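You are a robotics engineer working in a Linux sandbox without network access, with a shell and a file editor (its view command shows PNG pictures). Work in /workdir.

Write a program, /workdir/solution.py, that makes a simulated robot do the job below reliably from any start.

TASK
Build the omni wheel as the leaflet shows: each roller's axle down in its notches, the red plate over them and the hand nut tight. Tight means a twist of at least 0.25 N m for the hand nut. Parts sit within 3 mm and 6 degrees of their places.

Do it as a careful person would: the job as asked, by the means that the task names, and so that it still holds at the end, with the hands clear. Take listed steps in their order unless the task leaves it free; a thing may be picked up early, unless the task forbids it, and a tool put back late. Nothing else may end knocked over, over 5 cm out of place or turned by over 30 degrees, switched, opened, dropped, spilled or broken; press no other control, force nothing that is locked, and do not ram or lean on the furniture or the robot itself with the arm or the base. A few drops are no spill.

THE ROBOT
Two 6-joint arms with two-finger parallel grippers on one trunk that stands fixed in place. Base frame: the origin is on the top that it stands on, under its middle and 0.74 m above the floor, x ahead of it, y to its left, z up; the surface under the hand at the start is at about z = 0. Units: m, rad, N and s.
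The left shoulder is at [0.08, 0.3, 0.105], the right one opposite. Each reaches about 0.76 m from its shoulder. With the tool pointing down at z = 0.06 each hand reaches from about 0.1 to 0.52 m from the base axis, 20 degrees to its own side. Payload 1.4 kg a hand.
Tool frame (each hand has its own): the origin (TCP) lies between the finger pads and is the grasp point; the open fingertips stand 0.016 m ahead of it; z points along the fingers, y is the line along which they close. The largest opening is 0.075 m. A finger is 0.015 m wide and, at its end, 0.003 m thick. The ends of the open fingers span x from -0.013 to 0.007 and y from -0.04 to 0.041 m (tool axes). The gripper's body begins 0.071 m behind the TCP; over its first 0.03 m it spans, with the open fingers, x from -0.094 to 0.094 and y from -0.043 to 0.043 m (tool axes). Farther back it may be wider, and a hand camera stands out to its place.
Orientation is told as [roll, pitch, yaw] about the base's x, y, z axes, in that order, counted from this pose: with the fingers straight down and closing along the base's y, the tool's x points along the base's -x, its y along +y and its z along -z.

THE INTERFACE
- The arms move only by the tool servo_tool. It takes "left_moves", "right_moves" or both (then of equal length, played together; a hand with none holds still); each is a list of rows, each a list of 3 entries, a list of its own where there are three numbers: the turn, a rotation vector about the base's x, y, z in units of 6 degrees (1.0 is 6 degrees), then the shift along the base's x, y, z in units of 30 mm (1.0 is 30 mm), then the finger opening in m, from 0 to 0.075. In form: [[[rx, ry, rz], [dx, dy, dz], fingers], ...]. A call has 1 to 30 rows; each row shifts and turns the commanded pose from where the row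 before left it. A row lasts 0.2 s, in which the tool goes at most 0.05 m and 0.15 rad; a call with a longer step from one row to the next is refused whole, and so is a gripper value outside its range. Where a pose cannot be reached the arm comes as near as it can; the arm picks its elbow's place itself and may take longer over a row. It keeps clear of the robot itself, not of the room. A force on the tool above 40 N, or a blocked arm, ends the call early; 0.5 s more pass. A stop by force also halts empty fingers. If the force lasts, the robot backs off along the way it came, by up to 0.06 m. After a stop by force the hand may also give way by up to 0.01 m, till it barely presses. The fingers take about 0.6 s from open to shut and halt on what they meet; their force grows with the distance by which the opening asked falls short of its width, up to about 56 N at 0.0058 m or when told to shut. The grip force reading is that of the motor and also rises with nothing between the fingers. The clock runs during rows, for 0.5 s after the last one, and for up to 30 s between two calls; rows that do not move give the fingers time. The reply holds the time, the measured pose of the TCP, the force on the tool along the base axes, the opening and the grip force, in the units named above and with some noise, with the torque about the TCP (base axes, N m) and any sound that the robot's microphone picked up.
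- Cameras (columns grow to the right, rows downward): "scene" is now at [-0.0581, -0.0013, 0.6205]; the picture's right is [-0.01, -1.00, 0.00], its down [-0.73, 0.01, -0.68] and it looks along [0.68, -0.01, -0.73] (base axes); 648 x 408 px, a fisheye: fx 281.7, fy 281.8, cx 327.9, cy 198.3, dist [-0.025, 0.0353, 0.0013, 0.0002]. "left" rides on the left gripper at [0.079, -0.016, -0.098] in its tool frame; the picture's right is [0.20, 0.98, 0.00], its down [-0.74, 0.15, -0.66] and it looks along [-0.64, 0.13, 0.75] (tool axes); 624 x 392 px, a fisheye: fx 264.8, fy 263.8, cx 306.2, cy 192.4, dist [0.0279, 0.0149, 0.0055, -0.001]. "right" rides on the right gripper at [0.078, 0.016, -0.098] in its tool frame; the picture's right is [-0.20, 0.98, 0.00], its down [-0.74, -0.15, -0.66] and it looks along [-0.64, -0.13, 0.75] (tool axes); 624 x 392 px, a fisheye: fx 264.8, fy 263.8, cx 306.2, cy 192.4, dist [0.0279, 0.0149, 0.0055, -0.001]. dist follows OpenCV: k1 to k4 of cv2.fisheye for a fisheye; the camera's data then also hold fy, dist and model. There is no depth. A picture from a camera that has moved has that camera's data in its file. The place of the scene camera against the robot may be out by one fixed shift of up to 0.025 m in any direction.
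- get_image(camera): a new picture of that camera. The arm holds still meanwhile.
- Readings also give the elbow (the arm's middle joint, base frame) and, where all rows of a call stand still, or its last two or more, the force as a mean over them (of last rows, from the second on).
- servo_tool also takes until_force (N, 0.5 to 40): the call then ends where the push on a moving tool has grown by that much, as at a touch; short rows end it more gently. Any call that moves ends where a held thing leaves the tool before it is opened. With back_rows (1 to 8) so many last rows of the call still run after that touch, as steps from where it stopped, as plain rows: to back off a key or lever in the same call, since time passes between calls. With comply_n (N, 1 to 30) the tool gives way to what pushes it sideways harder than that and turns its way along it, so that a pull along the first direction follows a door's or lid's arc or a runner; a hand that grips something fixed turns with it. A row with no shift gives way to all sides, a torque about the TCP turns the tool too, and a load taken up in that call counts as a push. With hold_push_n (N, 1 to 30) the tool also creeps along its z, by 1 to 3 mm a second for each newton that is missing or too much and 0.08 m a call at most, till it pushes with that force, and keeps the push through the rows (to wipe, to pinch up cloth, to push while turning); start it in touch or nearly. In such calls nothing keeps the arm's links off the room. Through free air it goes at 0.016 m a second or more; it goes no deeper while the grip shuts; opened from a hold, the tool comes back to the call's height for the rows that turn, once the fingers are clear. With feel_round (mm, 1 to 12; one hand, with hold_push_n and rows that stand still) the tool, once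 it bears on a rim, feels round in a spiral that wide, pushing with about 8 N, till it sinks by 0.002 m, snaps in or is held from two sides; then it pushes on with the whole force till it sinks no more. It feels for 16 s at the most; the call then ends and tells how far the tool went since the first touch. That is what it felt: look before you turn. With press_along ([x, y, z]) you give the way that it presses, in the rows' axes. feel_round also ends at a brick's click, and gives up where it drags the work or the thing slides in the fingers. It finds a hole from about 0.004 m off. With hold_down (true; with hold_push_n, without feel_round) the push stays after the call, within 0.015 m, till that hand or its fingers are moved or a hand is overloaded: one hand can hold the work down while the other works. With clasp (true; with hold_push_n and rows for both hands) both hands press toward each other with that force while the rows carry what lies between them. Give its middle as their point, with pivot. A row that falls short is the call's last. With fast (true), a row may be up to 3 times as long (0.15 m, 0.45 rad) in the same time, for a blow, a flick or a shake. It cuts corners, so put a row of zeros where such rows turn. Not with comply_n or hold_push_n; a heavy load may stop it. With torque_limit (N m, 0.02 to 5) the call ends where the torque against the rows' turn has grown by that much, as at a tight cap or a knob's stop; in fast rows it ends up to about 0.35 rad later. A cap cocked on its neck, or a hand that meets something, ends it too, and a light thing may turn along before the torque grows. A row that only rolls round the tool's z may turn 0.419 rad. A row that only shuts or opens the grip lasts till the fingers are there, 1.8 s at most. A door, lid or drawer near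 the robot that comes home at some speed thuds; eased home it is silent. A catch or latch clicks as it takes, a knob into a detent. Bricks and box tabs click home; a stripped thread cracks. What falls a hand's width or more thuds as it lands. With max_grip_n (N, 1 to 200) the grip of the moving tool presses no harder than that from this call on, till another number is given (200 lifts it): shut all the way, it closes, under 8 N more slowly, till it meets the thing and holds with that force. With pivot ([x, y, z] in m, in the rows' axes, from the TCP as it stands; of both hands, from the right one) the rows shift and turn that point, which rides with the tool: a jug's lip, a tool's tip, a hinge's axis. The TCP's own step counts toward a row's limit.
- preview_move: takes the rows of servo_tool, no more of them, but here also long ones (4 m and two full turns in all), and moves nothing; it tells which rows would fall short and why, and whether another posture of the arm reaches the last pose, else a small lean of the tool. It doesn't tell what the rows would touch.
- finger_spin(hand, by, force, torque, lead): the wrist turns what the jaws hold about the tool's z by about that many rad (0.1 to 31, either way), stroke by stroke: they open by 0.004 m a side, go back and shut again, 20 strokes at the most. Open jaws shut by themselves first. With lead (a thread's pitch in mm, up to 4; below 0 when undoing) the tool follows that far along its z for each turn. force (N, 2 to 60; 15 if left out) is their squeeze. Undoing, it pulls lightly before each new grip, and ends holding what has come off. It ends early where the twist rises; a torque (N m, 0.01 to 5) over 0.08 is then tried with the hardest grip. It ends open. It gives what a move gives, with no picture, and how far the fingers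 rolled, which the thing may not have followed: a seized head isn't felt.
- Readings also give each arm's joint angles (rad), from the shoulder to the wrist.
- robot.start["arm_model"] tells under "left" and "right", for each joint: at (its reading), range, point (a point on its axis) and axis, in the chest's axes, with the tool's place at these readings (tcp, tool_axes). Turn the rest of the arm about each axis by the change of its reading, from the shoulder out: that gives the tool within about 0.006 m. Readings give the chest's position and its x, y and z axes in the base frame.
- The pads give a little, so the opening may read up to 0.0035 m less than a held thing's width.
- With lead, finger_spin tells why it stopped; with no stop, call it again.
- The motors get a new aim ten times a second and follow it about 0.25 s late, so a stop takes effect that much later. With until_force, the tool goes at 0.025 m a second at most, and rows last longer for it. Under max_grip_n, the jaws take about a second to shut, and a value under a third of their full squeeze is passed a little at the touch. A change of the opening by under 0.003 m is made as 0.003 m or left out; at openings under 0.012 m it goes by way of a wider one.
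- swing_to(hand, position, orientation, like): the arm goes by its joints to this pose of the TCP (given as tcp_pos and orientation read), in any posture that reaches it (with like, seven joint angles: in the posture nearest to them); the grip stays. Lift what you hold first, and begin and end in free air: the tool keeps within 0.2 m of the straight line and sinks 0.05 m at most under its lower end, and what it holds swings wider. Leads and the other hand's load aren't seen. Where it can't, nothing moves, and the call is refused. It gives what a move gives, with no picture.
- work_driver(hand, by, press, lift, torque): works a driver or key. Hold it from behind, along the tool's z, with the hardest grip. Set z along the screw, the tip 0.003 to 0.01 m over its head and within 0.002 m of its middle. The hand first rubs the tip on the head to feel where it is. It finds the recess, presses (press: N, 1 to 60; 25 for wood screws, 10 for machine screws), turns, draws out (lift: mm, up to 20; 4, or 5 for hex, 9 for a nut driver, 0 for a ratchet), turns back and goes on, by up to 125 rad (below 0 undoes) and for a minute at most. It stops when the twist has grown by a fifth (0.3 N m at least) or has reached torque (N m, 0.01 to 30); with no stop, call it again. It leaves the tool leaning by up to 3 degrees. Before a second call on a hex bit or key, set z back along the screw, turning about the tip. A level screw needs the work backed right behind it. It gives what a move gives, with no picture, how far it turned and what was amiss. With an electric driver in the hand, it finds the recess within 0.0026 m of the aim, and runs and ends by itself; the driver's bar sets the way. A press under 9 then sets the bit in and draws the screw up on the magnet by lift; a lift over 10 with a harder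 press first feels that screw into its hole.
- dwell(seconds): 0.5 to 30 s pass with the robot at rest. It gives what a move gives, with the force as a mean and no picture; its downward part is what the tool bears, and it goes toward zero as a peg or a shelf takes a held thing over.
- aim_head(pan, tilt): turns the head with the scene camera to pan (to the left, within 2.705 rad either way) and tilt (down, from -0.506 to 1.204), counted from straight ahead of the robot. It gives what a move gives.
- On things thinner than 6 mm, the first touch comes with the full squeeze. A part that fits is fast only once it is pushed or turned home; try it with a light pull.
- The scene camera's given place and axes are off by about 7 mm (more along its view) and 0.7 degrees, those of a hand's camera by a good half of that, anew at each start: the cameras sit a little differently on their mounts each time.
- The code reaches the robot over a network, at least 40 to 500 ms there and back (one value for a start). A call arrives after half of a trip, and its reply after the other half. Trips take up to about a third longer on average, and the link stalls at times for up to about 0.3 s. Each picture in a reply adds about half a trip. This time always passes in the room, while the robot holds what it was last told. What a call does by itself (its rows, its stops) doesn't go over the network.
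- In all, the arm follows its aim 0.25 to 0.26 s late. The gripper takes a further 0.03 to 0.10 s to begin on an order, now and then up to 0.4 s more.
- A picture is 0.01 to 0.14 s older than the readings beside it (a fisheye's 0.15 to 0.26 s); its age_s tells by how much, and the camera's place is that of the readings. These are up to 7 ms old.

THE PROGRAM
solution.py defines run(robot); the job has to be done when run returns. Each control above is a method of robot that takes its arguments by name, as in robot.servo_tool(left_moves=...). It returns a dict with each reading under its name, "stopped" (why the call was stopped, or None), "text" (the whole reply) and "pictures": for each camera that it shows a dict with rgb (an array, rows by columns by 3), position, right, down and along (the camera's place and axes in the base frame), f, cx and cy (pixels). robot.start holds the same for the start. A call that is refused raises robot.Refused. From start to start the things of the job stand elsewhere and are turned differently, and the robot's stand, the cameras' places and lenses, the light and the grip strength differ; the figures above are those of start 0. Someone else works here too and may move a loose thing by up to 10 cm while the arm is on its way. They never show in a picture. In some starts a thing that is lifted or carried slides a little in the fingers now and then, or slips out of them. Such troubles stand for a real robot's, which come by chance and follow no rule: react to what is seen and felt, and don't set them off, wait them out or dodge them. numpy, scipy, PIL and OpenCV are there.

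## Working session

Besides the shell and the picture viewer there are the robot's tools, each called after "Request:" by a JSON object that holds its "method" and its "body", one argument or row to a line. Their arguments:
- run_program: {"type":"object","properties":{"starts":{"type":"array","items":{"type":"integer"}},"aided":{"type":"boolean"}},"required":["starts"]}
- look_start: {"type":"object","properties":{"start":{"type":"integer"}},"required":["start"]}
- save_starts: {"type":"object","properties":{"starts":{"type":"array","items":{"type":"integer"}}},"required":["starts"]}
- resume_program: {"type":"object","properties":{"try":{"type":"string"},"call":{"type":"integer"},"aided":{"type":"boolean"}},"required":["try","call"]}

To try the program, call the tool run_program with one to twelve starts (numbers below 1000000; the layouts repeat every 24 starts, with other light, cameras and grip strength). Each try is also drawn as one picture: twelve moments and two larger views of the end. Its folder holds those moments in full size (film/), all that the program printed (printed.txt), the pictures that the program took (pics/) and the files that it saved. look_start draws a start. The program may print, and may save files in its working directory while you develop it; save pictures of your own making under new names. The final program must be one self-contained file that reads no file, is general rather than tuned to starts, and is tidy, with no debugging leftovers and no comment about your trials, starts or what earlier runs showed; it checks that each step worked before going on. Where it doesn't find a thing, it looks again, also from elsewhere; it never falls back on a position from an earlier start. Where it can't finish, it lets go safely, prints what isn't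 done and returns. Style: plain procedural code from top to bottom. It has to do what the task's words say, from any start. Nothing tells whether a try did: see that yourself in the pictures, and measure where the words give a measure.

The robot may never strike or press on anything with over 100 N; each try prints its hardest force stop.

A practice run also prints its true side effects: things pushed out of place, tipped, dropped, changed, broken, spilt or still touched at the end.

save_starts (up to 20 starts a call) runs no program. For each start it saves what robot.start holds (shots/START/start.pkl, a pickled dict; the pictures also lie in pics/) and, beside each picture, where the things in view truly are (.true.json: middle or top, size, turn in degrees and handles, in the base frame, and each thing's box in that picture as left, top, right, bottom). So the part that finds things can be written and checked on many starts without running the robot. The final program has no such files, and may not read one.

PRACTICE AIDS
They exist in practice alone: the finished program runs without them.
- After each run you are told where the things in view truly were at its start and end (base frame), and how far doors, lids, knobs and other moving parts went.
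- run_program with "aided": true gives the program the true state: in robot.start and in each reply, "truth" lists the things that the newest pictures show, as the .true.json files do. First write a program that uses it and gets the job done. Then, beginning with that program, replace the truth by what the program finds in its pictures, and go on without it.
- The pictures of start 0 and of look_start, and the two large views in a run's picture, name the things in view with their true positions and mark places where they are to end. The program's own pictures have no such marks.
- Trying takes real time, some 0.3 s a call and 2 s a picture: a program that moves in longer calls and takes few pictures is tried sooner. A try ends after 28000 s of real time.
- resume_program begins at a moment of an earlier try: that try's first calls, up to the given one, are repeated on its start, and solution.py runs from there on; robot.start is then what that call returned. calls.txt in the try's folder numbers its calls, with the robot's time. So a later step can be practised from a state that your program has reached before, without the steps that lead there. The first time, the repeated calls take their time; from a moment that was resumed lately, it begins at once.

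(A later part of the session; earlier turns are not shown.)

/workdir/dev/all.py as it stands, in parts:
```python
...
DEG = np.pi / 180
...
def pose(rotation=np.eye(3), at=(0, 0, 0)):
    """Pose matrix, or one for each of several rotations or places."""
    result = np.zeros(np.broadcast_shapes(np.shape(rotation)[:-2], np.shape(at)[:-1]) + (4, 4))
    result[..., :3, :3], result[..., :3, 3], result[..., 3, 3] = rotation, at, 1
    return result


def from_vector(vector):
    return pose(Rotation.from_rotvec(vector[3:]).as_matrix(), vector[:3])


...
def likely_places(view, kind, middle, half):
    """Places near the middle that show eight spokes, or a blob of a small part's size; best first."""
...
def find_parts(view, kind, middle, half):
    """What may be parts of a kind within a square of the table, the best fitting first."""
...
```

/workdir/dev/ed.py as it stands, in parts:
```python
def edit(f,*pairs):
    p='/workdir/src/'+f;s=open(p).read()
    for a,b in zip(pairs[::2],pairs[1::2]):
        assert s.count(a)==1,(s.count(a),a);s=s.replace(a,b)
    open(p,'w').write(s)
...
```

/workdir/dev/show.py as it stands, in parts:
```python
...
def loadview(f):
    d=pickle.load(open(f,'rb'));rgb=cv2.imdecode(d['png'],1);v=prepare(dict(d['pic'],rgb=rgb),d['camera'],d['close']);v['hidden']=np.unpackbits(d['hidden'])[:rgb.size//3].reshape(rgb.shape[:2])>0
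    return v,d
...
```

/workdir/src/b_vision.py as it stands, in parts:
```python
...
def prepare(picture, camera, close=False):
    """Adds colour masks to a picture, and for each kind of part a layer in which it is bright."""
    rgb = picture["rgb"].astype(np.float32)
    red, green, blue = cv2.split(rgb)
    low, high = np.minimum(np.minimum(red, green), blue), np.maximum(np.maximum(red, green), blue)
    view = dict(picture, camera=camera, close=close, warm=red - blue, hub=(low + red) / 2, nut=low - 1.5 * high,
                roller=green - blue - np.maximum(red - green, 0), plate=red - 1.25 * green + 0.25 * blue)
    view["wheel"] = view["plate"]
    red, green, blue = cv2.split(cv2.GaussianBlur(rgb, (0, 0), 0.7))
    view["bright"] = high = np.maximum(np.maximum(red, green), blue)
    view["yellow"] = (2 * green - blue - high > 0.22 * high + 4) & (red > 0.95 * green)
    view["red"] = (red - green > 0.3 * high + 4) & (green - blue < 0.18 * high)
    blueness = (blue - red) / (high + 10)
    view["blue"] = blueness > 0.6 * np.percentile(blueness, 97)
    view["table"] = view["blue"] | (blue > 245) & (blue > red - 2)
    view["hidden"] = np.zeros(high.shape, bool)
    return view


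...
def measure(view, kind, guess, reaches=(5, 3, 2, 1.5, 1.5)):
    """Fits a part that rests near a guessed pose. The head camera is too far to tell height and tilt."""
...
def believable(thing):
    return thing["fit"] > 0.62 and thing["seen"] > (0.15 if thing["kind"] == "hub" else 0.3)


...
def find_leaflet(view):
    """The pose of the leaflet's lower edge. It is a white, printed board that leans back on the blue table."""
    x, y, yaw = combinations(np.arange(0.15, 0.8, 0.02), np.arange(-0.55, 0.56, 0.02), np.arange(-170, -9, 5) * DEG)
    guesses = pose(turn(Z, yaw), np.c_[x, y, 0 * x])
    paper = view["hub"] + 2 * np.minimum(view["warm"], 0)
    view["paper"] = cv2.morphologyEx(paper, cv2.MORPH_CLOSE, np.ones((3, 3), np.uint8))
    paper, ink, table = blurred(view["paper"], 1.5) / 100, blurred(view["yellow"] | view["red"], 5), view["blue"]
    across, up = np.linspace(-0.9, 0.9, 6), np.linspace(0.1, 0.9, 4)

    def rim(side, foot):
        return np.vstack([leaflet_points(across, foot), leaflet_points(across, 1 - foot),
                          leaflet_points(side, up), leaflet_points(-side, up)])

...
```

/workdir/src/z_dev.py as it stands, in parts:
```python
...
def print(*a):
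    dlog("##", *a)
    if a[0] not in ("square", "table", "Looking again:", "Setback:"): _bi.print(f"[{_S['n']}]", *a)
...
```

```bash
cd /workdir; cat src/z_dev.py build.sh L; cat dev/ed.py dev/load.py dev/multi.py dev/show.py dev/st1.py; nproc; ls runs | tail -20
```

```text
import pickle as _pk, time as _tm, traceback as _tb, os as _os, builtins as _bi
np.set_printoptions(precision=1, suppress=True, linewidth=220)
_S = {"n": 0, "truth": [], "pic": 0, "t0": _tm.time(), "seat": []}
_log = open("dbg.txt", "w", buffering=1)
def dlog(*a): _bi.print(f"[{_S['n']}]", *a, file=_log)
def print(*a):
    dlog("##", *a)
    if a[0] not in ("square", "table", "Looking again:", "Setback:"): _bi.print(f"[{_S['n']}]", *a)
class _Proxy:
    def __init__(s, r): s._r = r; s.start = r.start; s.Refused = r.Refused
    def __getattr__(s, name):
        def call(**k):
            r = getattr(s._r, name)(**k); _S["n"] += 1
            if name == "get_image": _S["truth"] = r.get("truth", []); _S["pic"] += 1
            else:
                h = "left" if "left_moves" in k or k.get("hand") == "left" else "right"; rows = k.get(h + "_moves", [])
                o = {a: b for a, b in k.items() if "moves" not in a}
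                dlog("  >", name[:5], h[0], len(rows), np.sum([x[1] for x in rows], 0) * 30, o or "", "t", r.get("time"), np.array(r[h + "_tcp_pos"]) * 1000, "F", r[h + "_ft_force"], "Tz", r[h + "_torque"][2], "w", r[h + "_grip_width"], r["stopped"] or "",
                     *[l for l in r["text"].split("\n") if l and not l.startswith(("left_", "right_", "left j", "right j", "time", "chest", "head pan"))])
            return r
        return call
def _true(kind, at):
    c = [t for t in _S["truth"] if t["name"].endswith(kind)]
    return min(c, key=lambda t: norm(t["centre"] - at)) if c else None
def _mm(T): v = to_vector(T); return np.r_[v[:3] / MM, v[3:] / DEG]
def _keep(tag, view, **k):
    if KEEP:
        _os.makedirs("v", exist_ok=True)
        pic = {a: view[a] for a in ("f", "fy", "cx", "cy", "dist", "position", "right", "down", "along")}
        _pk.dump(dict(pic=pic, png=cv2.imencode(".png", view["rgb"])[1], camera=view["camera"], close=view["close"], hidden=np.packbits(view["hidden"]), truth=_S["truth"], **k), open(f"v/{_S['n']:04d}_{tag}.pkl", "wb"))
def debug(tag, *a):
    if tag == "survey":
        job, view = a; dlog("survey", *[f"{t['kind'][0]}{t['fit']:.2f}{(t['pose'][:2,3]*1000).round()}" for t in filter(None, [job["wheel"]] + job["things"])]); _keep(tag, view, things=job["things"])
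    elif tag == "mount":
        arm, view, f = a; dlog("mount", arm["name"], round(f["fit"], 2), _mm(inv(tool_of(arm)) @ f["pose"])); _keep(tag, view, arm=arm)
    elif tag == "learn":
        arm, view, f, miss, sur = a; L = arm["landmark"]; t = _true(f["kind"], L[:3, 3])
        dlog("learn", f["kind"], f"fit {f['fit']:.2f} seen {f['seen']:.2f} sur {sur:.0f} miss", np.r_[miss[:3] / MM, miss[3:] / DEG], "err", arm["errors"] / DEG, "at", _mm(L), (t["centre"], t["yaw"], t["tilt"]) if t else "")
        _keep(tag, view, arm=arm, things=[dict(f, pose=L)])
    elif tag == "held":
        arm, view, f, u = a; H = arm["mount"] @ inv(view["camera"]) @ f["pose"]; t = _true(f["kind"], f["pose"][:3, 3])
        dlog("held", f["kind"], f"fit {f['fit']:.2f}/{u['fit']:.2f} seen {f['seen']:.2f}", H[:3, 3] / MM, "axis", H[:3, 0 if f["kind"] == "roller" else 2] / DEG, "was", arm["held"]["pose"][:3, 3] / MM, "at", f["pose"][:3, 3] / MM, (t["centre"], t["yaw"], t["tilt"]) if t else ""); _keep(tag, view, arm=arm, things=[f])
    elif tag == "missing":
        arm, view, t = a; dlog("missing", t["kind"], _mm(t["pose"])); _keep(tag, view, arm=arm, things=[t])
    elif tag == "seat":
        i, view, seat, r = a; _S["seat"].append(f"{i}:{r['fit']:.2f}/{off_seat(view, seat, r['pose'])/MM:.1f}" if r["fit"] else f"{i}:-")
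    elif tag == "seats":
        dlog("seats", a[0]["filled"] * 1, *_S["seat"]); _S["seat"] = []
    elif tag == "grasp":
        arm, t, c, hold = a; dlog("grasp", arm["name"], t["kind"], _mm(t["pose"]), round(c, 1), Rotation.from_matrix(hold[:3, :3] @ DOWN).as_euler("ZXY", True))
    elif tag == "line":
        R = tool_of(_S["job"]["builder"])[:3, :3]; dlog("line", a[0] / MM, a[1] @ R / MM, a[2] @ R / DEG)
    elif tag == "nut":
        job, view, f = a; t = _true("nut", np.zeros(3)); h = _true("hub", np.zeros(3)); dlog("nut", round(f["fit"], 2), _mm(inv(job["wheel"]["pose"]) @ f["pose"]), *[(x["centre"], x["yaw"], x["tilt"]) for x in (t, h) if x]); _keep(tag, view, things=[dict(f, kind="nut")])
    elif tag == "put": dlog("put", a[0]["name"], _mm(a[1]), round(a[2], 1))
    elif tag == "down": dlog("down", _mm(a[0]["pose"]))
    elif tag == "mark":
        job = a[0]; _S["job"] = job; dlog("MARK", *a[1:], round(_tm.time() - _S["t0"])); _pk.dump({k: v for k, v in job.items() if k != "robot"}, open(f"job{_S['n']}.pkl", "wb"))
    else: dlog(tag, *a)
def restore(robot, path):
    job = _pk.load(open(path, "rb")); job["robot"] = _Proxy(robot); _S["job"] = job; _S["n"] = int(path.split("job")[-1][:-4]); return job
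KEEP = True
#!/bin/bash
# usage: build.sh extra.py  -> development solution.py
cd /workdir; cat src/[a-y]_*.py src/z_dev.py "$@" > solution.py; python -m py_compile solution.py
def edit(f,*pairs):
    p='/workdir/src/'+f;s=open(p).read()
    for a,b in zip(pairs[::2],pairs[1::2]):
        assert s.count(a)==1,(s.count(a),a);s=s.replace(a,b)
    open(p,'w').write(s)
def func(f,name,text):
    import re
    p='/workdir/src/'+f;s=open(p).read();a=s.index('\ndef '+name+'(')+1;b=s.index('\n\n\n',a)
    open(p,'w').write(s[:a]+text.strip('\n')+s[b:] if text else s[:a]+s[b+3:])
import glob,pickle,time
exec(compile(''.join(open(f).read() for f in sorted(glob.glob('/workdir/src/[a-y]_*.py'))),'/workdir/dev/all.py','exec'))
open('/workdir/dev/all.py','w').write(''.join(open(f).read() for f in sorted(glob.glob('/workdir/src/[a-y]_*.py'))))
np.set_printoptions(precision=1,suppress=True,linewidth=200)

def overlay(v,things,half=110,z=2.2,centre=None):
    P=[in_picture(v,t['pose'],*outline_of(t['kind'])(apply(inv(t['pose']),v['camera'][:3,3]))) for t in things]
    u=(P[0][0].mean(0) if centre is None else np.array(centre))-half
    im=cv2.warpAffine(v['rgb'][:,:,::-1].copy(),np.float32([[z,0,-u[0]*z],[0,z,-u[1]*z]]),(int(2*half*z),)*2,flags=cv2.INTER_CUBIC)
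    for t,(px,n) in zip(things,P):
        o,f=find_edges(v[t['kind']],px,n,1.5);h=sample(v['hidden'],px,1)>0
        for p,ok,hh in zip(px,(abs(o)<.7)&(f>3.2),h): cv2.circle(im,tuple(((p-u)*z).round().astype(int)),1,(255,0,0) if hh else (0,200,0) if ok else (255,0,255),-1)
    return im
def sheet(T,cols,name='m.png'):
    T=list(T)+[T[0]*0]*(-len(T)%cols);cv2.imwrite('/workdir/dev/'+name,np.vstack([np.hstack(T[k:k+cols]) for k in range(0,len(T),cols)]))
from show import *
T=[]
for a in sys.argv[1:]:
    r,n=a.split(':');n,_,tag=n.partition('_');run=glob.glob(f'/workdir/runs/{r.replace("s","_start")}')[0]
    fs=sorted(glob.glob(f'{run}/v/*_{tag}*'));f=[x for x in fs if int(x.split('/')[-1][:4])<=int(n)][-1];v,d=loadview(f)
    im=overlay(v,d.get('things',[]),312,1,(312,312))[:392];cv2.putText(im,r+' '+f.split('/')[-1],(5,20),0,.6,(0,255,0),2);T.append(im)
sheet(T,min(len(T),3 if len(T)!=4 else 2))
from load import *
import sys
def loadview(f):
    d=pickle.load(open(f,'rb'));rgb=cv2.imdecode(d['png'],1);v=prepare(dict(d['pic'],rgb=rgb),d['camera'],d['close']);v['hidden']=np.unpackbits(d['hidden'])[:rgb.size//3].reshape(rgb.shape[:2])>0
    return v,d
if __name__=='__main__':
    run=glob.glob('/workdir/runs/'+sys.argv[1])[0];half=int(sys.argv[2]);T=[]
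    for k in sys.argv[3:]:
        n,_,tag=k.partition('_');f=sorted(glob.glob(f'{run}/v/{int(n):04d}_{tag}*'))[0];v,d=loadview(f)
        v['rgb']=v['rgb'].copy();v['rgb'][v['hidden']&grown(~v['hidden'],1)]=(0,255,255)
        im=overlay(v,d.get('things',[]),half,(320 if len(sys.argv)<10 else 240)/half,None if half<150 and d.get('things') else (312,196));cv2.putText(im,f.split('/')[-1],(5,20),0,.6,(0,255,0),1);T.append(im)
    sheet(T,min(len(T),3 if len(sys.argv)<10 else 4))
import re,sys,glob,numpy as np
np.set_printoptions(precision=1,suppress=True,linewidth=200)
for f in sorted(glob.glob(f'/workdir/runs/{sys.argv[1]}/dbg.txt')):
    E=[];err=None
    for l in open(f):
        m=re.search(r'learn (\w+) .* err \[(.*?)\] at \[(.*?)\] \(\[(.*?)\]',l)
        if m:
            at=np.array(m[3].split(),float)[:2];t=np.array(m[4].split(','),float)[:2]*1000;E.append(at-t);err=m[2]
    if E: E=np.array(E);E=E[np.abs(E).max(1)<50];print(f.split('/')[-2],len(E),'first',E[0],'median',np.median(E,0),'sd',E.std(0),'last',E[-1],err)
2
014_start21
015_start18
016_start18
017_start18
018_start18
019_start0
019_start12
019_start2
019_start20
019_start22
019_start7
020_start0
021_start0
022_start0
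022_start11
022_start17
022_start2
022_start22
022_start5
022_start7cat: L: No such file or directory
```

```bash
cd /workdir; cat dev/L; for s in 0 2 5 7 11 17 22; do echo "== $s"; grep '##' runs/022_start$s/dbg.txt | grep -v 'square\|table \[' | cut -c1-140; done
```

```text
#!/bin/bash
awk -F'[][]' -v a=$2 -v b=$3 '$2>=a && $2<=b' /workdir/runs/$1/dbg.txt | grep -v "${4:-lag\|  > }" | sed 's/  */ /g' | cut -c1-${5:-190}; echo
== 0
[274] ## Setback: the hub is not where it was last seen
[278] ## Looking again: the hub is not where it was last seen
[286] ## Looking again: the hub is not where it was last seen
[295] ## Looking again: the hub is not where it was last seen
[320] ## Setback: the hub is not where it was last seen
[324] ## Looking again: the hub is not where it was last seen
[332] ## Looking again: the hub is not where it was last seen
[338] ## Looking again: the hub is not where it was last seen
[344] ## Looking again: the hub is not where it was last seen
[350] ## Looking again: the hub is not where it was last seen
[356] ## Looking again: the hub is not where it was last seen
[358] ## Setback: the wheel is not to be found within reach
[362] ## Looking again: the hub is not where it was last seen
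[370] ## Looking again: the hub is not where it was last seen
[376] ## Looking again: the hub is not where it was last seen
[382] ## Looking again: the hub is not where it was last seen
[388] ## Looking again: the hub is not where it was last seen
[394] ## Looking again: the hub is not where it was last seen
[396] ## Setback: the wheel is not to be found within reach
[400] ## Looking again: the hub is not where it was last seen
[408] ## Looking again: the hub is not where it was last seen
[414] ## Looking again: the hub is not where it was last seen
[420] ## Looking again: the hub is not where it was last seen
[426] ## Looking again: the hub is not where it was last seen
[432] ## Looking again: the hub is not where it was last seen
[434] ## Setback: the wheel is not to be found within reach
[438] ## Looking again: the hub is not where it was last seen
[446] ## Looking again: the hub is not where it was last seen
[452] ## Looking again: the hub is not where it was last seen
[591] ## Setback: a pose is out of the right arm's reach
[621] ## The wheel is built; the nut took 0.42 N m.
== 2
[219] ## Setback: the plate is not where it was last seen
[230] ## Setback: the right arm was stopped: stopped in row 4 (right hand): the force on the tool passed its limit at 40 N (the readings are
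[243] ## Setback: the right arm was stopped: stopped in row 2 (right hand): the force on the tool passed its limit at 40 N (the readings are
[249] ## Looking again: the hub is not where it was last seen
[417] ## Setback: a pose is out of the right arm's reach
[447] ## The wheel is built; the nut took 0.38 N m.
== 5
[477] ## Setback: a pose is out of the right arm's reach
[507] ## The wheel is built; the nut took 0.42 N m.
== 7
[325] ## Setback: the nut is not where it was last seen
[334] ## Looking again: the wheel is not where it was last seen
[352] ## Setback: the nut is not where it was last seen
[364] ## Setback: the nut is not where it was last seen
[373] ## Looking again: the wheel is not where it was last seen
[382] ## Looking again: the wheel is not where it was last seen
[392] ## Looking again: the wheel is not where it was last seen
[401] ## Looking again: the wheel is not where it was last seen
[424] ## Setback: the nut is not where it was last seen
[442] ## Setback: the nut is not where it was last seen
[450] ## Looking again: the wheel is not where it was last seen
[474] ## Setback: the nut is not where it was last seen
[490] ## Setback: the left arm finds no free way
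[497] ## Looking again: the wheel is not where it was last seen
[516] ## Setback: the nut is not where it was last seen
[525] ## Looking again: the wheel is not where it was last seen
[542] ## Setback: the left arm finds no free way
[563] ## Setback: the nut is not where it was last seen
[579] ## Setback: the nut is not where it was last seen
[587] ## Looking again: the wheel is not where it was last seen
[596] ## Looking again: the wheel is not where it was last seen
[605] ## Looking again: the wheel is not where it was last seen
[614] ## Looking again: the wheel is not where it was last seen
[623] ## Looking again: the wheel is not where it was last seen
[647] ## Setback: the nut is not where it was last seen
[652] ## Looking again: the wheel is not where it was last seen
[676] ## Setback: the nut is not where it was last seen
[684] ## Looking again: the wheel is not where it was last seen
[693] ## Looking again: the wheel is not where it was last seen
[703] ## Looking again: the wheel is not where it was last seen
[712] ## Looking again: the wheel is not where it was last seen
[735] ## Setback: the nut is not where it was last seen
[744] ## Looking again: the wheel is not where it was last seen
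[767] ## Setback: the nut is not where it was last seen
[768] ## Not done: the hand nut is not tight.
== 11
[422] ## The wheel is built; the nut took 0.45 N m.
== 17
[84] ## Setback: the roller could not be lined up with its place
[205] ## Setback: the right arm was stopped: stopped in row 7 (right hand): the held thing left the tool; the commanded pose is now the meas
[214] ## Looking again: the hub is not where it was last seen
[236] ## Setback: the right arm was stopped: stopped in row 6 (right hand): the held thing left the tool; the commanded pose is now the meas
[272] ## Setback: the roller is not where it was last seen
[307] ## Setback: the roller is not where it was last seen
[360] ## Setback: the roller is not where it was last seen
[365] ## Looking again: the hub is not where it was last seen
[371] ## Looking again: the hub is not where it was last seen
[379] ## Looking again: the hub is not where it was last seen
[386] ## Looking again: the hub is not where it was last seen
[393] ## Looking again: the hub is not where it was last seen
[399] ## Looking again: the hub is not where it was last seen
[402] ## Setback: the wheel is not to be found within reach
[407] ## Looking again: the hub is not where it was last seen
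[414] ## Looking again: the hub is not where it was last seen
[422] ## Looking again: the hub is not where it was last seen
[422] ## Setback: the left arm finds no free way
[426] ## Looking again: the hub is not where it was last seen
[432] ## Looking again: the hub is not where it was last seen
[432] ## Setback: the left arm finds no free way
[436] ## Looking again: the hub is not where it was last seen
[442] ## Looking again: the hub is not where it was last seen
[450] ## Looking again: the hub is not where it was last seen
[457] ## Looking again: the hub is not where it was last seen
[464] ## Looking again: the hub is not where it was last seen
[470] ## Looking again: the hub is not where it was last seen
[473] ## Setback: the wheel is not to be found within reach
[478] ## Looking again: the hub is not where it was last seen
[485] ## Looking again: the hub is not where it was last seen
[493] ## Looking again: the hub is not where it was last seen
[500] ## Looking again: the hub is not where it was last seen
[507] ## Looking again: the hub is not where it was last seen
[513] ## Looking again: the hub is not where it was last seen
[516] ## Setback: the wheel is not to be found within reach
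[521] ## Looking again: the hub is not where it was last seen
[528] ## Looking again: the hub is not where it was last seen
[536] ## Looking again: the hub is not where it was last seen
[543] ## Looking again: the hub is not where it was last seen
[550] ## Looking again: the hub is not where it was last seen
[556] ## Looking again: the hub is not where it was last seen
[559] ## Setback: the wheel is not to be found within reach
[564] ## Looking again: the hub is not where it was last seen
[571] ## Looking again: the hub is not where it was last seen
[579] ## Looking again: the hub is not where it was last seen
[579] ## Setback: the left arm finds no free way
[583] ## Looking again: the hub is not where it was last seen
[589] ## Looking again: the hub is not where it was last seen
[593] ## Setback: the left arm finds no free way
[599] ## Looking again: the hub is not where it was last seen
[606] ## Looking again: the hub is not where it was last seen
[614] ## Looking again: the hub is not where it was last seen
[621] ## Looking again: the hub is not where it was last seen
[628] ## Looking again: the hub is not where it was last seen
[634] ## Looking again: the hub is not where it was last seen
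[638] ## Setback: the wheel is not to be found within reach
[638] ## Not done: 2 rollers are not seated, the plate is not on and the hand nut is not tight.
== 22
[323] ## Setback: the right arm was stopped: stopped in row 16 (right hand): the held thing left the tool; the commanded pose is now the mea
[342] ## Setback: the right arm was stopped: stopped in row 10 (right hand): the held thing left the tool; the commanded pose is now the mea
[366] ## Setback: the right arm was stopped: stopped in row 6 (right hand): the held thing left the tool; the commanded pose is now the meas
[410] ## Setback: no loose roller is to be found within reach
[472] ## Setback: the right arm fell short by 13 mm
[478] ## Looking again: the hub is not where it was last seen
[486] ## Looking again: the hub is not where it was last seen
[492] ## Looking again: the hub is not where it was last seen
[498] ## Looking again: the hub is not where it was last seen
[504] ## Looking again: the hub is not where it was last seen
[510] ## Looking again: the hub is not where it was last seen
[512] ## Setback: the wheel is not to be found within reach
[517] ## Looking again: the hub is not where it was last seen
[523] ## Looking again: the hub is not where it was last seen
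[529] ## Looking again: the hub is not where it was last seen
[535] ## Looking again: the hub is not where it was last seen
[541] ## Looking again: the hub is not where it was last seen
[547] ## Looking again: the hub is not where it was last seen
[549] ## Setback: the wheel is not to be found within reach
[554] ## Looking again: the hub is not where it was last seen
[560] ## Looking again: the hub is not where it was last seen
[566] ## Looking again: the hub is not where it was last seen
[572] ## Looking again: the hub is not where it was last seen
[578] ## Looking again: the hub is not where it was last seen
[584] ## Looking again: the hub is not where it was last seen
[586] ## Setback: the wheel is not to be found within reach
[591] ## Looking again: the hub is not where it was last seen
[597] ## Looking again: the hub is not where it was last seen
[603] ## Looking again: the hub is not where it was last seen
[609] ## Looking again: the hub is not where it was last seen
[615] ## Looking again: the hub is not where it was last seen
[621] ## Looking again: the hub is not where it was last seen
[623] ## Setback: the wheel is not to be found within reach
[628] ## Looking again: the hub is not where it was last seen
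[634] ## Looking again: the hub is not where it was last seen
[640] ## Looking again: the hub is not where it was last seen
[646] ## Looking again: the hub is not where it was last seen
[652] ## Looking again: the hub is not where it was last seen
[658] ## Looking again: the hub is not where it was last seen
[660] ## Setback: the wheel is not to be found within reach
[665] ## Looking again: the hub is not where it was last seen
[671] ## Looking again: the hub is not where it was last seen
[677] ## Looking again: the hub is not where it was last seen
[683] ## Looking again: the hub is not where it was last seen
[689] ## Looking again: the hub is not where it was last seen
[695] ## Looking again: the hub is not where it was last seen
[697] ## Setback: the wheel is not to be found within reach
[702] ## Looking again: the hub is not where it was last seen
[708] ## Looking again: the hub is not where it was last seen
[714] ## Looking again: the hub is not where it was last seen
[720] ## Looking again: the hub is not where it was last seen
[726] ## Looking again: the hub is not where it was last seen
[732] ## Looking again: the hub is not where it was last seen
[734] ## Setback: the wheel is not to be found within reach
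[739] ## Looking again: the hub is not where it was last seen
[745] ## Looking again: the hub is not where it was last seen
[751] ## Looking again: the hub is not where it was last seen
[757] ## Looking again: the hub is not where it was last seen
[763] ## Looking again: the hub is not where it was last seen
[769] ## Looking again: the hub is not where it was last seen
[771] ## Setback: the wheel is not to be found within reach
[775] ## Looking again: the hub is not where it was last seen
[781] ## Looking again: the hub is not where it was last seen
[787] ## Looking again: the hub is not where it was last seen
[793] ## Looking again: the hub is not where it was last seen
[799] ## Looking again: the hub is not where it was last seen
[805] ## Looking again: the hub is not where it was last seen
[807] ## Setback: the wheel is not to be found within reach
[812] ## Looking again: the hub is not where it was last seen
[818] ## Looking again: the hub is not where it was last seen
[824] ## Looking again: the hub is not where it was last seen
[830] ## Looking again: the hub is not where it was last seen
[836] ## Looking again: the hub is not where it was last seen
[842] ## Looking again: the hub is not where it was last seen
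[844] ## Setback: the wheel is not to be found within reach
[849] ## Not done: 1 rollers are not seated, the plate is not on and the hand nut is not tight.
```

```bash
cd /workdir; cd dev; ./L 022_start0 255 282 'lag' 220
```

```text
[256] > servo r 2 [0. 0. 0.] t 399.6 [255.2 24.7 27.8] F [0.6, -1.0, 2.1] Tz -0.01 w 0.0226 
[257] > servo r 11 [-0.1 -1. 53.7] t 402.4 [255.6 23.6 74.6] F [0.3, -0.3, -0.8] Tz 0.04 w 0.0226 
[258] held roller fit 0.74/0.00 seen 0.66 [-1.7 0.1 11.5] axis [-57.3 1.2 -0.9] was [-3.7 -0.2 11.6] at [258.3 20.9 63. ] ([0.258, 0.024, 0.058], 179.0, 9)
[259] > servo r 18 [-153.7 -107.1 -1.5] t 406.8 [102. -82.7 75.5] F [0.8, 1.9, 0.8] Tz 0.0 w 0.0226 
[260] learn hub fit 0.99 seen 0.67 sur 1691 miss [ 1.8 -2.8 3.7 0.8 0.2 -0. ] err [ 0.3 -2.5 3.2 -0.6 -0.9 1.3] at [ 171.4 -109. 0.2 0. 0. 31.5] ([0.161, -0.098, 0.026], 165.0, 0)
[260] held roller fit 0.95/1.00 seen 0.66 [-1.7 0.1 11.6] axis [-57.2 1.6 -3.3] was [-1.7 0.1 11.5] at [112.7 -92.2 59.4] ([0.103, -0.079, 0.059], -106.0, 8)
[260] line 18.0 [ 2.1 -3. 26.7] [-0.3 0.3 -0.9]
[261] > servo r 9 [ 3.5 -2. -27.3] t 409.4 [104.3 -84.7 50.9] F [0.1, -0.6, 0.6] Tz -0.04 w 0.0226 
[262] learn hub fit 0.98 seen 0.61 sur 1 miss [-0.6 0.2 0.2 0.2 0.1 -0.2] err [ 0.4 -2.6 3.2 -0.4 -1.1 1.3] at [ 171.7 -109.5 0.2 0. 0. 31.5] ([0.161, -0.098, 0.026], 165.0, 0)
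[262] held roller fit 0.97/1.00 seen 0.67 [-1.3 0.2 11.1] axis [-57.2 2. -2.8] was [-1.7 0.1 11.6] at [114.9 -95. 34.8] ([0.105, -0.082, 0.034], -105.0, 8)
[262] line 18.0 [ 1. -0.5 2.5] [-0. 0.7 0.5]
[263] > servo r 7 [ 0. -0.3 -1. ] t 411.5 [104.5 -84.8 49.8] F [-0.1, -0.5, 0.5] Tz -0.01 w 0.0226 
[264] learn hub fit 0.98 seen 0.60 sur 1 miss [-0.1 -0.3 0.4 0.2 0.1 -0.1] err [ 0.4 -2.7 3.2 -0.3 -1.1 1.3] at [ 172.2 -109.8 0.2 0. 0. 31.5] ([0.161, -0.098, 0.026], 165.0, 0)
[264] held roller fit 0.94/1.00 seen 0.67 [-1.3 0.2 11. ] axis [-57.2 2.1 -2.9] was [-1.6 0.1 11.4] at [115.3 -95.5 33.8] ([0.105, -0.082, 0.033], -105.0, 8)
[264] line 18.0 [ 0.8 -0.7 1.4] [-0.3 0.6 0.3]
[265] > servo r 16 [ 0.4 -0. -24.5] t 415.4 [104.7 -84.9 30.4] F [-1.0, 1.0, 5.5] Tz 0.0 w 0.0226 
[266] learn hub fit 0.98 seen 0.56 sur 1 miss [ 0.1 0.8 0.5 0.2 -0. -0.1] err [ 0.5 -2.8 3.2 -0.2 -1.1 1.3] at [ 172.5 -110. 0.2 0. 0. 31.5] ([0.161, -0.098, 0.026], 165.0, 0)
[266] line 0.0 [-0.1 0. 0.3] [ 0.1 0.3 -0. ]
[267] > servo r 3 [-0.4 1.2 6.7] t 416.7 [104.3 -85.3 30.9] F [-0.6, -1.9, 0.1] Tz -0.01 w 0.0226 
[268] > servo r 2 [0. 0. 0.] t 418.1 [104.2 -85.2 30.9] F [-0.9, -1.4, 0.9] Tz -0.01 w 0.0305 
[269] > servo r 10 [ 0.3 0.5 50.8] t 420.7 [105.1 -85.8 79. ] F [0.7, -0.2, -0.7] Tz 0.03 w 0.0305 
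[270] learn hub fit 0.98 seen 0.66 sur 1 miss [-1.1 -1.3 0.1 0.1 0.1 0.2] err [ 0.3 -2.8 3.4 -0.5 -1.2 1.3] at [ 172.7 -110.5 0.2 0. 0. 31.6] ([0.161, -0.098, 0.026], 165.0, 0)
[270] seats [1 1 1 1 1 1 1 1] 2:1.00/0.8 3:1.00/0.7 4:1.00/0.5 5:1.00/0.3 6:1.00/0.7
[271] > servo r 10 [69.1 23.1 17.6] t 423.7 [172.9 -61.1 98. ] F [-0.6, -1.9, -0.8] Tz -0.06 w 0.075 
[272] learn hub fit 1.00 seen 0.73 sur 2 miss [-1.4 -0.5 1.1 -0.3 0.3 -0.2] err [ 0.3 -3. 3.4 -0.6 -1.2 1.7] at [ 172.6 -110.2 0.3 0.1 0. 31.7] ([0.161, -0.098, 0.026], 165.0, 0)
[272] seats [1 1 1 1 1 1 1 1] 0:0.98/0.4 1:1.00/0.5 2:1.00/0.7 3:1.00/0.6 6:1.00/0.8 7:0.95/0.4
[273] > servo r 29 [ 27.7 -93.4 7.9] t 430.3 [ 202.6 -153.8 105.9] F [0.2, 0.6, 1.3] Tz 0.04 w 0.075 
[274] missing hub [ 172.5 -110.3 0.8 -0.1 -0. 31.6]
[274] ## Setback: the hub is not where it was last seen
[275] survey h1.00[ 173. -110.] n0.75[351. 26.] n0.41[ 280. -330.] p0.97[ 227. -519.] r1.00[106. -83.] r0.93[134. -47.]
[276] > servo l 4 [ 0.3 -0.2 0.2] t 433.7 [144.9 535.1 89.4] F [0.5, 1.3, 0.2] Tz -0.01 w 0.075 
[277] > servo r 10 [ 3.3 32.3 -2.9] t 436.3 [ 204.1 -121.9 103.9] F [-0.6, -1.3, -1.5] Tz -0.01 w 0.075 
[278] missing hub [ 172.5 -110.3 0.8 -0.1 -0. 31.6]
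[278] ## Looking again: the hub is not where it was last seen
[279] > servo l 13 [-210.3 -18.5 0.2] t 439.9 [-63.6 516.8 89.6] F [0.4, 2.3, 0.8] Tz 0.0 w 0.075 
[280] > servo r 30 [-271.8 -408.5 -13.4] t 446.6 [ -65.3 -530.3 90.1] F [1.3, 1.3, -0.3] Tz -0.06 w 0.075 
[281] > servo r 2 [-1.7 0.7 -0.1] t 447.5 [ -67.9 -529.4 89.8] F [1.1, 0.1, 0.1] Tz -0.02 w 0.075 
[282] survey h1.00[ 173. -110.] n0.75[351. 26.] p0.98[ 226. -519.] r0.98[106. -83.] r0.93[134. -47.]
```

```bash
cd /workdir/dev; python multi.py 022s0:274 022s0:324 022s17:365 022s17:500; ./L 022_start0 1 40 'lag\|  > ' 200; ./L 022_start0 296 322 'lag\|  > ' 200;  ./L 022_start0 452 466 'lag\|  > ' 200
```

```text
[3] ## table [ 5. 23. 47. 27.] [0.7 0.5 0.1 0.8] [ 1. -0. 0.]
[4] survey h0.81[160. -97.] n0.75[351. 26.] p0.94[ 226. -519.] r1.00[ 165. -229.] r1.00[321. -70.] r0.99[184. 206.] r0.97[ 283. -181.] r0.97[152. 49.] r0.95[369. 215.] r0.90[ 318. -352.]
[6] mount left 0.97 [-0.9 -1.9 2.3 0.3 0.2 0.1]
[8] mount right 0.99 [ 0.8 -2.8 4.5 0. 0.2 -0.1]
[9] survey h0.81[160. -97.] n0.75[351. 26.] p0.94[ 226. -519.] r1.00[321. -70.] r1.00[183. 206.] r0.98[ 283. -181.] r0.98[ 166. -229.] r0.93[368. 215.] r0.93[152. 49.] r0.91[ 318. -352.]
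[12] learn hub fit 1.00 seen 0.86 sur 5816 miss [-1.2 -1.2 5.4 0.7 0.8 -0. ] err [ 0. -2.3 0.1 1.6 -1. -0.6] at [ 168.1 -102.7 0.3 0. -0. 29.6] ([0.162, -0.098, 0.026], 165.0, 0)
[12] seats [0 0 0 0 0 0 0 0] 0:- 1:- 2:- 6:- 7:-
[15] learn hub fit 1.00 seen 0.89 sur 5 miss [ 4.4 -3.2 -2.7 1.4 0. 0.1] err [ 0.5 -1.4 0.1 1.4 -1. 1.2] at [ 170.3 -101.7 0.3 0. -0. 31.8] ([0.162, -0.098, 0.026], 165.0, 0)
[15] seats [0 0 0 0 0 0 0 0] 1:- 2:- 3:- 4:- 5:- 6:-
[18] learn hub fit 1.00 seen 0.89 sur 15 miss [-9.3 0.1 -3. -0.1 1.3 -0.3] err [-0. -1. -0.9 0.8 -1.2 0.3] at [165.9 -98.5 0.5 0.1 0. 30.3] ([0.162, -0.098, 0.026], 165.0, 0)
[18] seats [0 0 0 0 0 0 0 0] 0:- 3:- 4:- 5:- 6:- 7:-
[20] learn hub fit 0.99 seen 1.00 sur 4 miss [-0.6 0.2 -1.5 -0.5 0.2 0. ] err [-0.1 -0.9 -1.3 1.1 -0.9 0.3] at [165.4 -97.7 0.5 0.1 0. 30.3] ([0.162, -0.098, 0.026], 165.0, 0)
[20] seats [0 0 0 0 0 0 0 0] 0:- 1:- 2:- 3:- 4:- 5:- 6:- 7:-
[20] room 0.6739638007898334 234.99999999999997
[20] MARK roller 0 36
[21] survey h0.99[165. -98.] n0.75[351. 26.] p0.98[ 227. -519.] r1.00[ 289. -183.] r1.00[320. -70.] r0.98[183. 206.] r0.96[368. 214.] r0.95[152. 49.] r0.88[ 165. -229.] r0.91[ 318. -352.]
[21] grasp right roller [ 288.6 -182.8 12. 0. -0. -12.8] 0.3 [-0. 0. 0.]
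[23] learn roller fit 0.94 seen 1.00 sur 22779 miss [-3.4 1.6 -1.2 -2.9 1. 0. ] err [-0.1 -0.9 -1.4 1.1 -0.9 0.3] at [ 284.9 -180.5 11.9 -0.4 0.1 -4.9] ([0.28, -0.181, 0.012], 175.0, 0)
[23] grasp right roller [ 284.9 -180.5 11.9 -0.4 0.1 -4.9] 0.1 [-0. 0. 0.]
[25] learn roller fit 0.96 seen 1.00 sur 5 miss [-0.6 0.8 -0. 0.3 2.3 0.1] err [-0.2 -0.8 -1.2 1.2 -1.1 0.5] at [ 284.5 -180.5 11.8 -0.4 0.2 -4.6] ([0.28, -0.181, 0.012], 175.0, 0)
[27] learn roller fit 1.00 seen 1.00 sur 6 miss [ 0.5 1.7 -0.4 -0.9 -0.9 0.2] err [-0.3 -0.8 -0.6 1.1 -0.7 0.7] at [ 283.7 -180.1 11.7 -0.4 0.2 -4.5] ([0.28, -0.181, 0.012], 175.0, 0)
[32] held roller fit 0.76/1.00 seen 0.61 [-4.4 0.2 9.2] axis [-57.3 -0. 1.2] was [-3.8 0.3 8.7] at [ 284. -180.7 56.4] ([0.281, -0.181, 0.057], 175.0, 2)
[34] learn hub fit 1.00 seen 0.93 sur 4132 miss [ 0.7 0.3 2.6 0.4 0.2 -0. ] err [-0.2 -1.6 -0.2 1.5 -1.2 0.7] at [168.5 -99.3 0.2 0. -0. 30.7] ([0.162, -0.098, 0.026], 165.0, 0)
[34] held roller fit 0.97/1.00 seen 0.61 [-4.3 0.2 9.1] axis [-57.3 -0.2 0.8] was [-4.4 0.2 9.2] at [ 223.8 -114.5 61.1] ([0.217, -0.113, 0.061], -105.0, 3)
[34] line 18.0 [-0.3 0.1 28.7] [ 0.4 -0.1 -0.8]
[36] learn hub fit 0.98 seen 0.89 sur 1 miss [ 0.8 0.8 0.1 -0. -0.1 -0. ] err [-0.2 -1.7 0.1 1.3 -1.2 0.7] at [168.6 -99.1 0.2 0. -0. 30.7] ([0.162, -0.098, 0.026], 165.0, 0)
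[36] held roller fit 0.93/1.00 seen 0.60 [-4. 0.4 8.7] axis [-57.3 -0.2 1.1] was [-4.3 0.2 9.2] at [ 223.6 -113.7 34.8] ([0.217, -0.112, 0.034], -105.0, 4)
[36] line 18.0 [-0.2 -0.8 2.7] [-0. 0.3 -0.1]
[38] learn hub fit 0.95 seen 0.81 sur 3 miss [ 0.7 0.2 -0.2 0.1 0. -0.5] err [-0.1 -1.6 0.1 1.2 -1.2 0.9] at [168.6 -99.1 0.2 0. -0. 30.6] ([0.161, -0.098, 0.026], 165.0, 0)
[38] line 0.0 [-0.7 -0.4 0.3] [-0.1 -0.2 0.4]

[299] survey h1.00[ 166. -108.] n0.74[351. 26.] n0.43[ 388. -240.] p0.97[ 226. -519.] r1.00[106. -83.] r0.93[134. -46.]
[302] learn hub fit 1.00 seen 0.76 sur 7 miss [ 2.4 -1.1 1.1 0.1 0. 0. ] err [ 0.6 -2.8 2.6 -0.5 -0.8 0.8] at [ 165.6 -108.2 -0. 0. 0. 31.2] ([0.161, -0.098, 0.026], 165.0, 0)
[302] seats [1 1 1 1 1 1 1 1] 0:0.95/0.3 1:1.00/0.5 2:1.00/0.6 6:0.97/0.4 7:1.00/0.6
[305] learn hub fit 1.00 seen 0.78 sur 13 miss [ 6.4 -0.1 -4.6 1.5 0.4 0.1] err [ 1.3 -1.4 2.2 -0.6 -0.9 0.7] at [ 165.8 -107.5 0.1 0. 0. 31.9] ([0.161, -0.098, 0.026], 165.0, 0)
[305] seats [1 1 1 1 1 1 1 1] 1:1.00/0.5 2:1.00/0.8 3:0.99/0.8 4:0.99/0.7 5:1.00/0.3 6:1.00/0.5
[305] room 0 234.99999999999997
[305] MARK plate 573
[306] survey h1.00[ 166. -107.] n0.74[351. 26.] p0.97[ 226. -519.] r1.00[106. -83.] r0.93[134. -46.]
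[306] grasp right plate [ 226.5 -518.6 0.5 -0.3 -0.2 34.4] 0.4 [15. 0. 0.]
[309] learn plate fit 0.80 seen 0.96 sur 24852 miss [ 4.3 5.1 0.1 0.2 1.8 -0. ] err [ 1.4 -1.5 2. -0.7 -0.5 0.7] at [ 228.5 -513.2 0. -0.5 1.3 35.8] ([0.224, -0.514, 0.009], -101.0, 0)
[309] grasp right plate [ 228.5 -513.2 0. -0.5 1.3 35.8] 0.0 [15. 0. 0.]
[311] learn plate fit 0.76 seen 0.96 sur 4 miss [0.6 0.3 0.4 0.1 0.2 0.3] err [ 1.2 -1.5 2.2 -0.9 -0.4 0.6] at [ 228.2 -512.1 0. -0.4 1.4 35.7] ([0.224, -0.514, 0.009], -101.0, 0)
[313] learn plate fit 0.82 seen 0.91 sur 1 miss [-0.4 -0.1 0.1 -0.1 0. 0.1] err [ 1.3 -1.6 2.1 -0.7 -0.5 0.6] at [ 228. -512.1 0. -0.4 1.5 35.8] ([0.224, -0.514, 0.009], -101.0, 0)
[318] held plate fit 0.78/1.00 seen 0.81 [-0.2 -0. 27.2] axis [ -0.5 0. -57.3] was [-0.4 0.7 27.4] at [ 226.6 -510. 44.9] ([0.222, -0.512, 0.054], -101.0, 1)
[320] missing hub [ 165.8 -107.5 -0.1 0.5 0.8 32. ]
[320] ## Setback: the hub is not where it was last seen
[321] survey h1.00[ 166. -107.] n0.74[351. 25.] p0.50[ 295. -111.] r1.00[106. -83.] r0.93[134. -46.]

[452] missing hub [ 165.8 -107.5 -0.1 0.5 0.8 32. ]
[452] ## Looking again: the hub is not where it was last seen
[455] survey h1.00[ 166. -107.] n0.75[351. 26.] p0.59[ 397. -219.] n0.46[ 290. -396.] p0.62[ 341. -435.] p0.54[ -73. -574.] r1.00[106. -83.] r0.93[134. -46.]
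[458] learn hub fit 0.98 seen 0.38 sur 9990 miss [-7.6 2.9 2.1 0.4 1.8 -0. ] err [ 1.1 -1.8 1.6 -1.2 -0.8 0.6] at [ 160.2 -104.5 -0. 0. 0. 31.4] ([0.161, -0.098, 0.026], 165.0, 0)
[458] seats [1 1 1 1 1 1 1 1] 6:1.00/0.4
[460] learn hub fit 0.99 seen 0.31 sur 18 miss [ 2. 1.7 2.5 1.4 -0.5 0.5] err [ 1.1 -2.2 1.8 -0.9 -0.3 0.3] at [ 159.8 -105.6 0.2 0.1 0. 31.4] ([0.161, -0.098, 0.026], 165.0, 0)
[460] seats [1 1 1 1 1 1 1 1] 0:0.96/0.3 2:1.00/0.7 3:1.00/0.5
[460] room 0 230.0
[460] MARK plate 1100
[462] learn hub fit 1.00 seen 0.31 sur 2 miss [ 0.4 -0.1 0.9 0.6 -0.3 -0.3] err [ 1.3 -2.2 1.8 -0.9 -0.3 0.4] at [ 159.9 -106.2 0.2 0.1 0. 31.3] ([0.161, -0.098, 0.026], 165.0, 0)
[462] seats [1 1 1 1 1 1 1 1] 0:1.00/0.4 1:0.97/0.6 6:0.97/0.4
[462] ## square hub [2.1 3.5]
[462] ## square plate [1.8 3.4]
[464] learn hub fit 1.00 seen 0.35 sur 5 miss [-0.6 0.7 0.5 1. -0.9 0.3] err [ 1.2 -2.1 1.8 -0.8 -0.6 0.3] at [ 160.4 -107. 0.3 0.1 0. 31.4] ([0.161, -0.098, 0.026], 165.0, 0)
[464] held plate fit 0.84/1.00 seen 0.81 [-0.1 -0.1 27.4] axis [ -0.4 0.2 -57.3] was [-0.2 -0. 27.2] at [ 162.6 -105.1 72. ] ([0.163, -0.095, 0.081], -106.0, 1)
[464] line 46.0 [3.1 0.1 8.8] [-0.4 -0.8 -0.5]
[466] learn hub fit 1.00 seen 0.39 sur 3 miss [ 0.2 0.6 0. 0.6 -0.6 0. ] err [ 1.2 -1.9 1.8 -0.6 -0.7 0.4] at [ 160.8 -107.7 0.4 0.1 0. 31.5] ([0.161, -0.098, 0.026], 165.0, 0)
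[466] held plate fit 0.83/1.00 seen 0.81 [-0.1 -0.1 27.3] axis [ -0.4 0.2 -57.3] was [-0.2 -0. 27.3] at [ 161.6 -107.4 63.2] ([0.161, -0.098, 0.073], -105.0, 1)
[466] line 46.0 [0.9 0.3 0.4] [-0.1 0.2 -0. ]
```

View /workdir/dev/m.png

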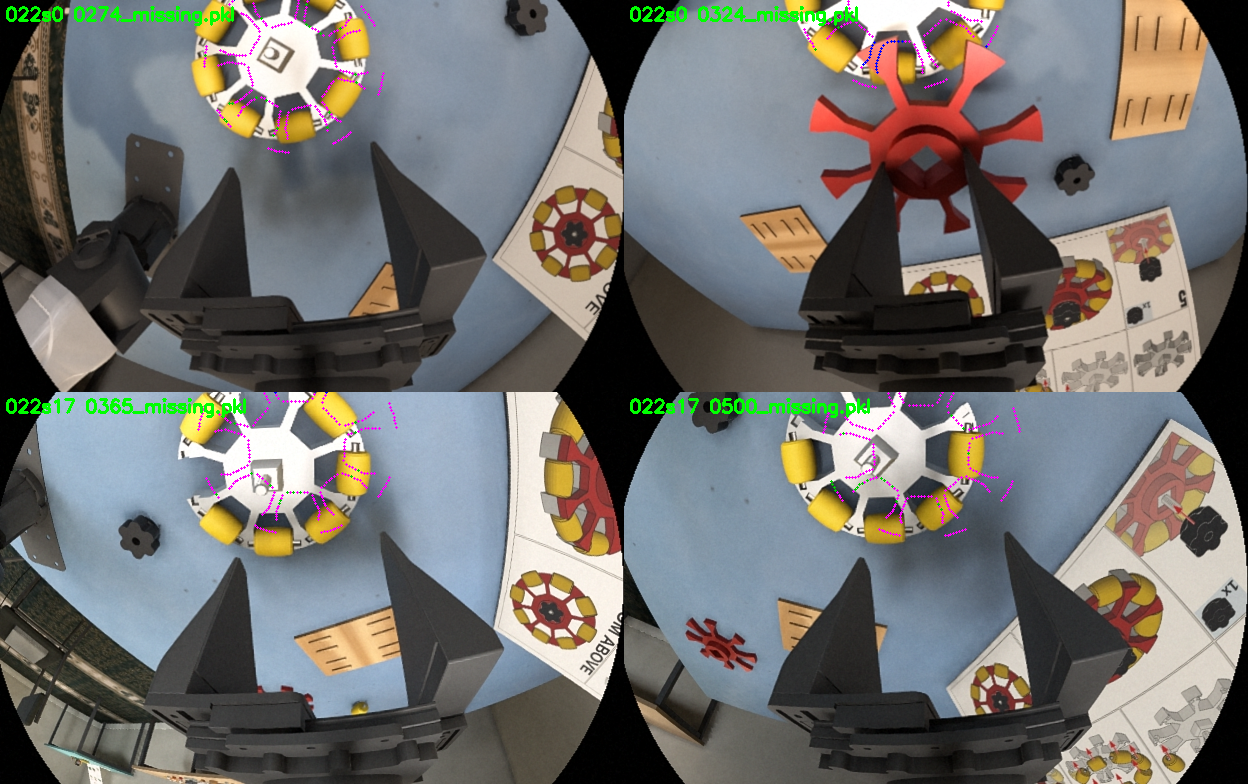

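```bash
cd /workdir/dev; cat > t_miss.py <<'E'
from show import *
debug=lambda *a:None
for f in sorted(glob.glob('/workdir/runs/022_start*/v/*missing*')):
    v,d=loadview(f);t=d['things'][0];k=t['kind']
    if k not in sys.argv[1].split(','): continue
    n=int(f.split('/')[-1][:4]);s=f.split('/')[-3]
    if s.endswith('22') and n>520 or s.endswith('17') and n>520: continue
    c=t['pose'][:3,3]
    P=likely_places(v,k,c,0.05)
    F=find_parts(v,k,c,0.05)
    print(s,n,k,'places',*[(p-c)[:2]*1000 for p in P],'found',*[f"{x['fit']:.2f}/{x['seen']:.2f}{(x['pose'][:3,3]-c)*1000}" for x in F])
E
python t_miss.py hub,wheel | cut -c1-170 | awk 'NR%2'
```

```text
022_start0 274 hub places [ 26. -34.] [-10. -48.] [-46. -38.] found
022_start0 286 hub places [46. 10.] [  4. -54.] [-60. -10.] found
022_start0 320 hub places [ 58. -14.] [ 66. -38.] [ 22. -26.] found
022_start0 332 hub places [ 24. -52.] [ 40. -66.] [ 36. -28.] found
022_start0 344 hub places [ 66. -40.] [18. 38.] [ 58. -18.] found
022_start0 356 hub places [ 66. -40.] [18. 38.] [46. 10.] found
022_start0 370 hub places [ 28. -48.] [ 52. -54.] [72. 16.] found
022_start0 382 hub places [ 66. -40.] [20. 38.] [46.  8.] found
022_start0 394 hub places [ 66. -38.] [ 58. -14.] [46. 10.] found
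022_start0 408 hub places [ 28. -48.] [ 52. -54.] [72. 16.] found
022_start0 420 hub places [ 66. -40.] [20. 38.] [ 58. -18.] found
022_start0 432 hub places [ 66. -40.] [ 58. -14.] [46. 10.] found
022_start0 446 hub places [ 24. -52.] [ 10. -56.] [ 38. -26.] found
022_start17 214 hub places [-24. -42.] [-58. -10.] [ 22. -38.] found
022_start17 371 hub places [-54. -56.] [ -50. -116.] [-72. -38.] found
022_start17 386 hub places [ 44. -26.] [ 44. -46.] [ 30. -64.] found
022_start17 399 hub places [-56. -58.] [ -52. -116.] [-76. -76.] found
022_start17 414 hub places [-54. -56.] [ -50. -116.] [ 40. -28.] found
022_start17 426 hub places [-56. -58.] [ -52. -116.] [  2. -82.] found
022_start17 436 hub places [-54. -56.] [ -50. -116.] [ 40. -26.] found
022_start17 450 hub places [ -52. -116.] [ 16. -74.] [-56. -60.] found
022_start17 464 hub places [-56. -58.] [ -50. -116.] [  0. -80.] found
022_start17 478 hub places [ 42. -26.] [ 28. -62.] [ 42. -46.] found
022_start17 493 hub places [ -52. -116.] [ 16. -74.] [ 30. -60.] found
022_start17 507 hub places [-56. -58.] [ -50. -116.] [ 26. -60.] found
022_start2 249 hub places [ 20. -36.] [30.  2.] [-18. -58.] found
022_start22 486 hub places [ -2. -36.] [  2. -64.] [ 22. -68.] found
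022_start22 498 hub places [ 20. -68.] [  2. -64.] [ -2. -36.] found
022_start22 510 hub places [ -2. -36.] [ 20. -68.] [  2. -62.] found
022_start7 334 wheel places [ 0. -2.] [-22.  -2.] [-38. -18.] found
022_start7 382 wheel places [-2.  0.] [-2. 22.] [  4. -22.] found
022_start7 401 wheel places [ 4. -4.] [-18.   0.] [  6. -26.] found
022_start7 497 wheel places [-2. -2.] [-2. 22.] [  6. -22.] found
022_start7 587 wheel places [ 4. -6.] [-18.  -4.] [  6. -30.] found
022_start7 605 wheel places [-4. -4.] [82. 68.] [-2. 18.] found
022_start7 623 wheel places [-4. -4.] [ 10. -22.] [82. 70.] found
022_start7 684 wheel places [ 2. -2.] [-22.   0.] [  2. -26.] found
022_start7 703 wheel places [-2. -4.] [82. 68.] [-22.   6.] found
022_start7 744 wheel places [ 2. -2.] [-20.   2.] [  4. -24.] found
```

```bash
cd /workdir/dev; cat > t_refind.py <<'E'
from show import *
debug=lambda *a:None
import collections
rng=np.random.default_rng(0)
fs=sorted(glob.glob(f'/workdir/runs/{sys.argv[1]}/v/*learn*'))
kinds=sys.argv[2].split(',');N=int(sys.argv[3])
rng.shuffle(fs);n=0;bad=[];t0=time.time()
for f in fs:
    d=pickle.load(open(f,'rb'));t=d['things'][0];k=t['kind']
    if k not in kinds: continue
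    v,d=loadview(f);n+=1
    ref=measure(v,k,t['pose'])
    E=pose(at=ref['pose'][:3,3])@from_vector(np.r_[rng.uniform(-.03,.03,2),rng.uniform(-.008,.008),rng.normal(0,1.5*DEG,2),0])@pose(at=-ref['pose'][:3,3])
    v['camera']=E@v['camera'];T=E@ref['pose']
    F=[x for x in find_parts(v,k,t['pose'][:3,3],0.05) if believable(x)]
    ok=any(norm(x['pose'][:3,3]-T[:3,3])<.002 for x in F)
    if not ok: bad.append(f.split('/')[-3].replace('_start','s')+':'+f.split('/')[-1][:4]+'_l');print(bad[-1],k,f"{ref['fit']:.2f} seen {ref['seen']:.2f}",d['arm']['held'] and d['arm']['held']['kind'],*[(p-T[:3,3])[:2]*1000 for p in likely_places(v,k,t['pose'][:3,3],.05)],[round(x['fit'],2) for x in F])
    if n>=N: break
print(len(bad),'of',n,(time.time()-t0)/n)
E
python - <<'E'
from ed import *
edit('b_vision.py','hub=(low + red) / 2','hub=low','paper = view["hub"] + 2','paper = (view["hub"] + view["rgb"][..., 0]) / 2 + 2') if False else None
E
grep -n 'hub=(low' ../src/*.py; python t_refind.py '022*' hub 60 | tail -5
```

```text
../src/b_vision.py:13:    view = dict(picture, camera=camera, close=close, warm=red - blue, hub=(low + red) / 2, nut=low - 1.5 * high,
022s11:0145_l hub 0.97 seen 0.66 roller [-11.7 -56.7] [116.3  11.3] [-47.7 -36.7] []
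022s17:0167_l hub 0.98 seen 0.61 roller [-27.7 -45.1] [-57.7 -25.1] [-43.7  34.9] []
022s5:0355_l hub 0.96 seen 0.24 plate []
022s17:0261_l hub 0.97 seen 0.61 roller [-57.3 -12.2] [-77.3 -20.2] [-15.3  53.8] []
28 of 60 0.3522259593009949
```

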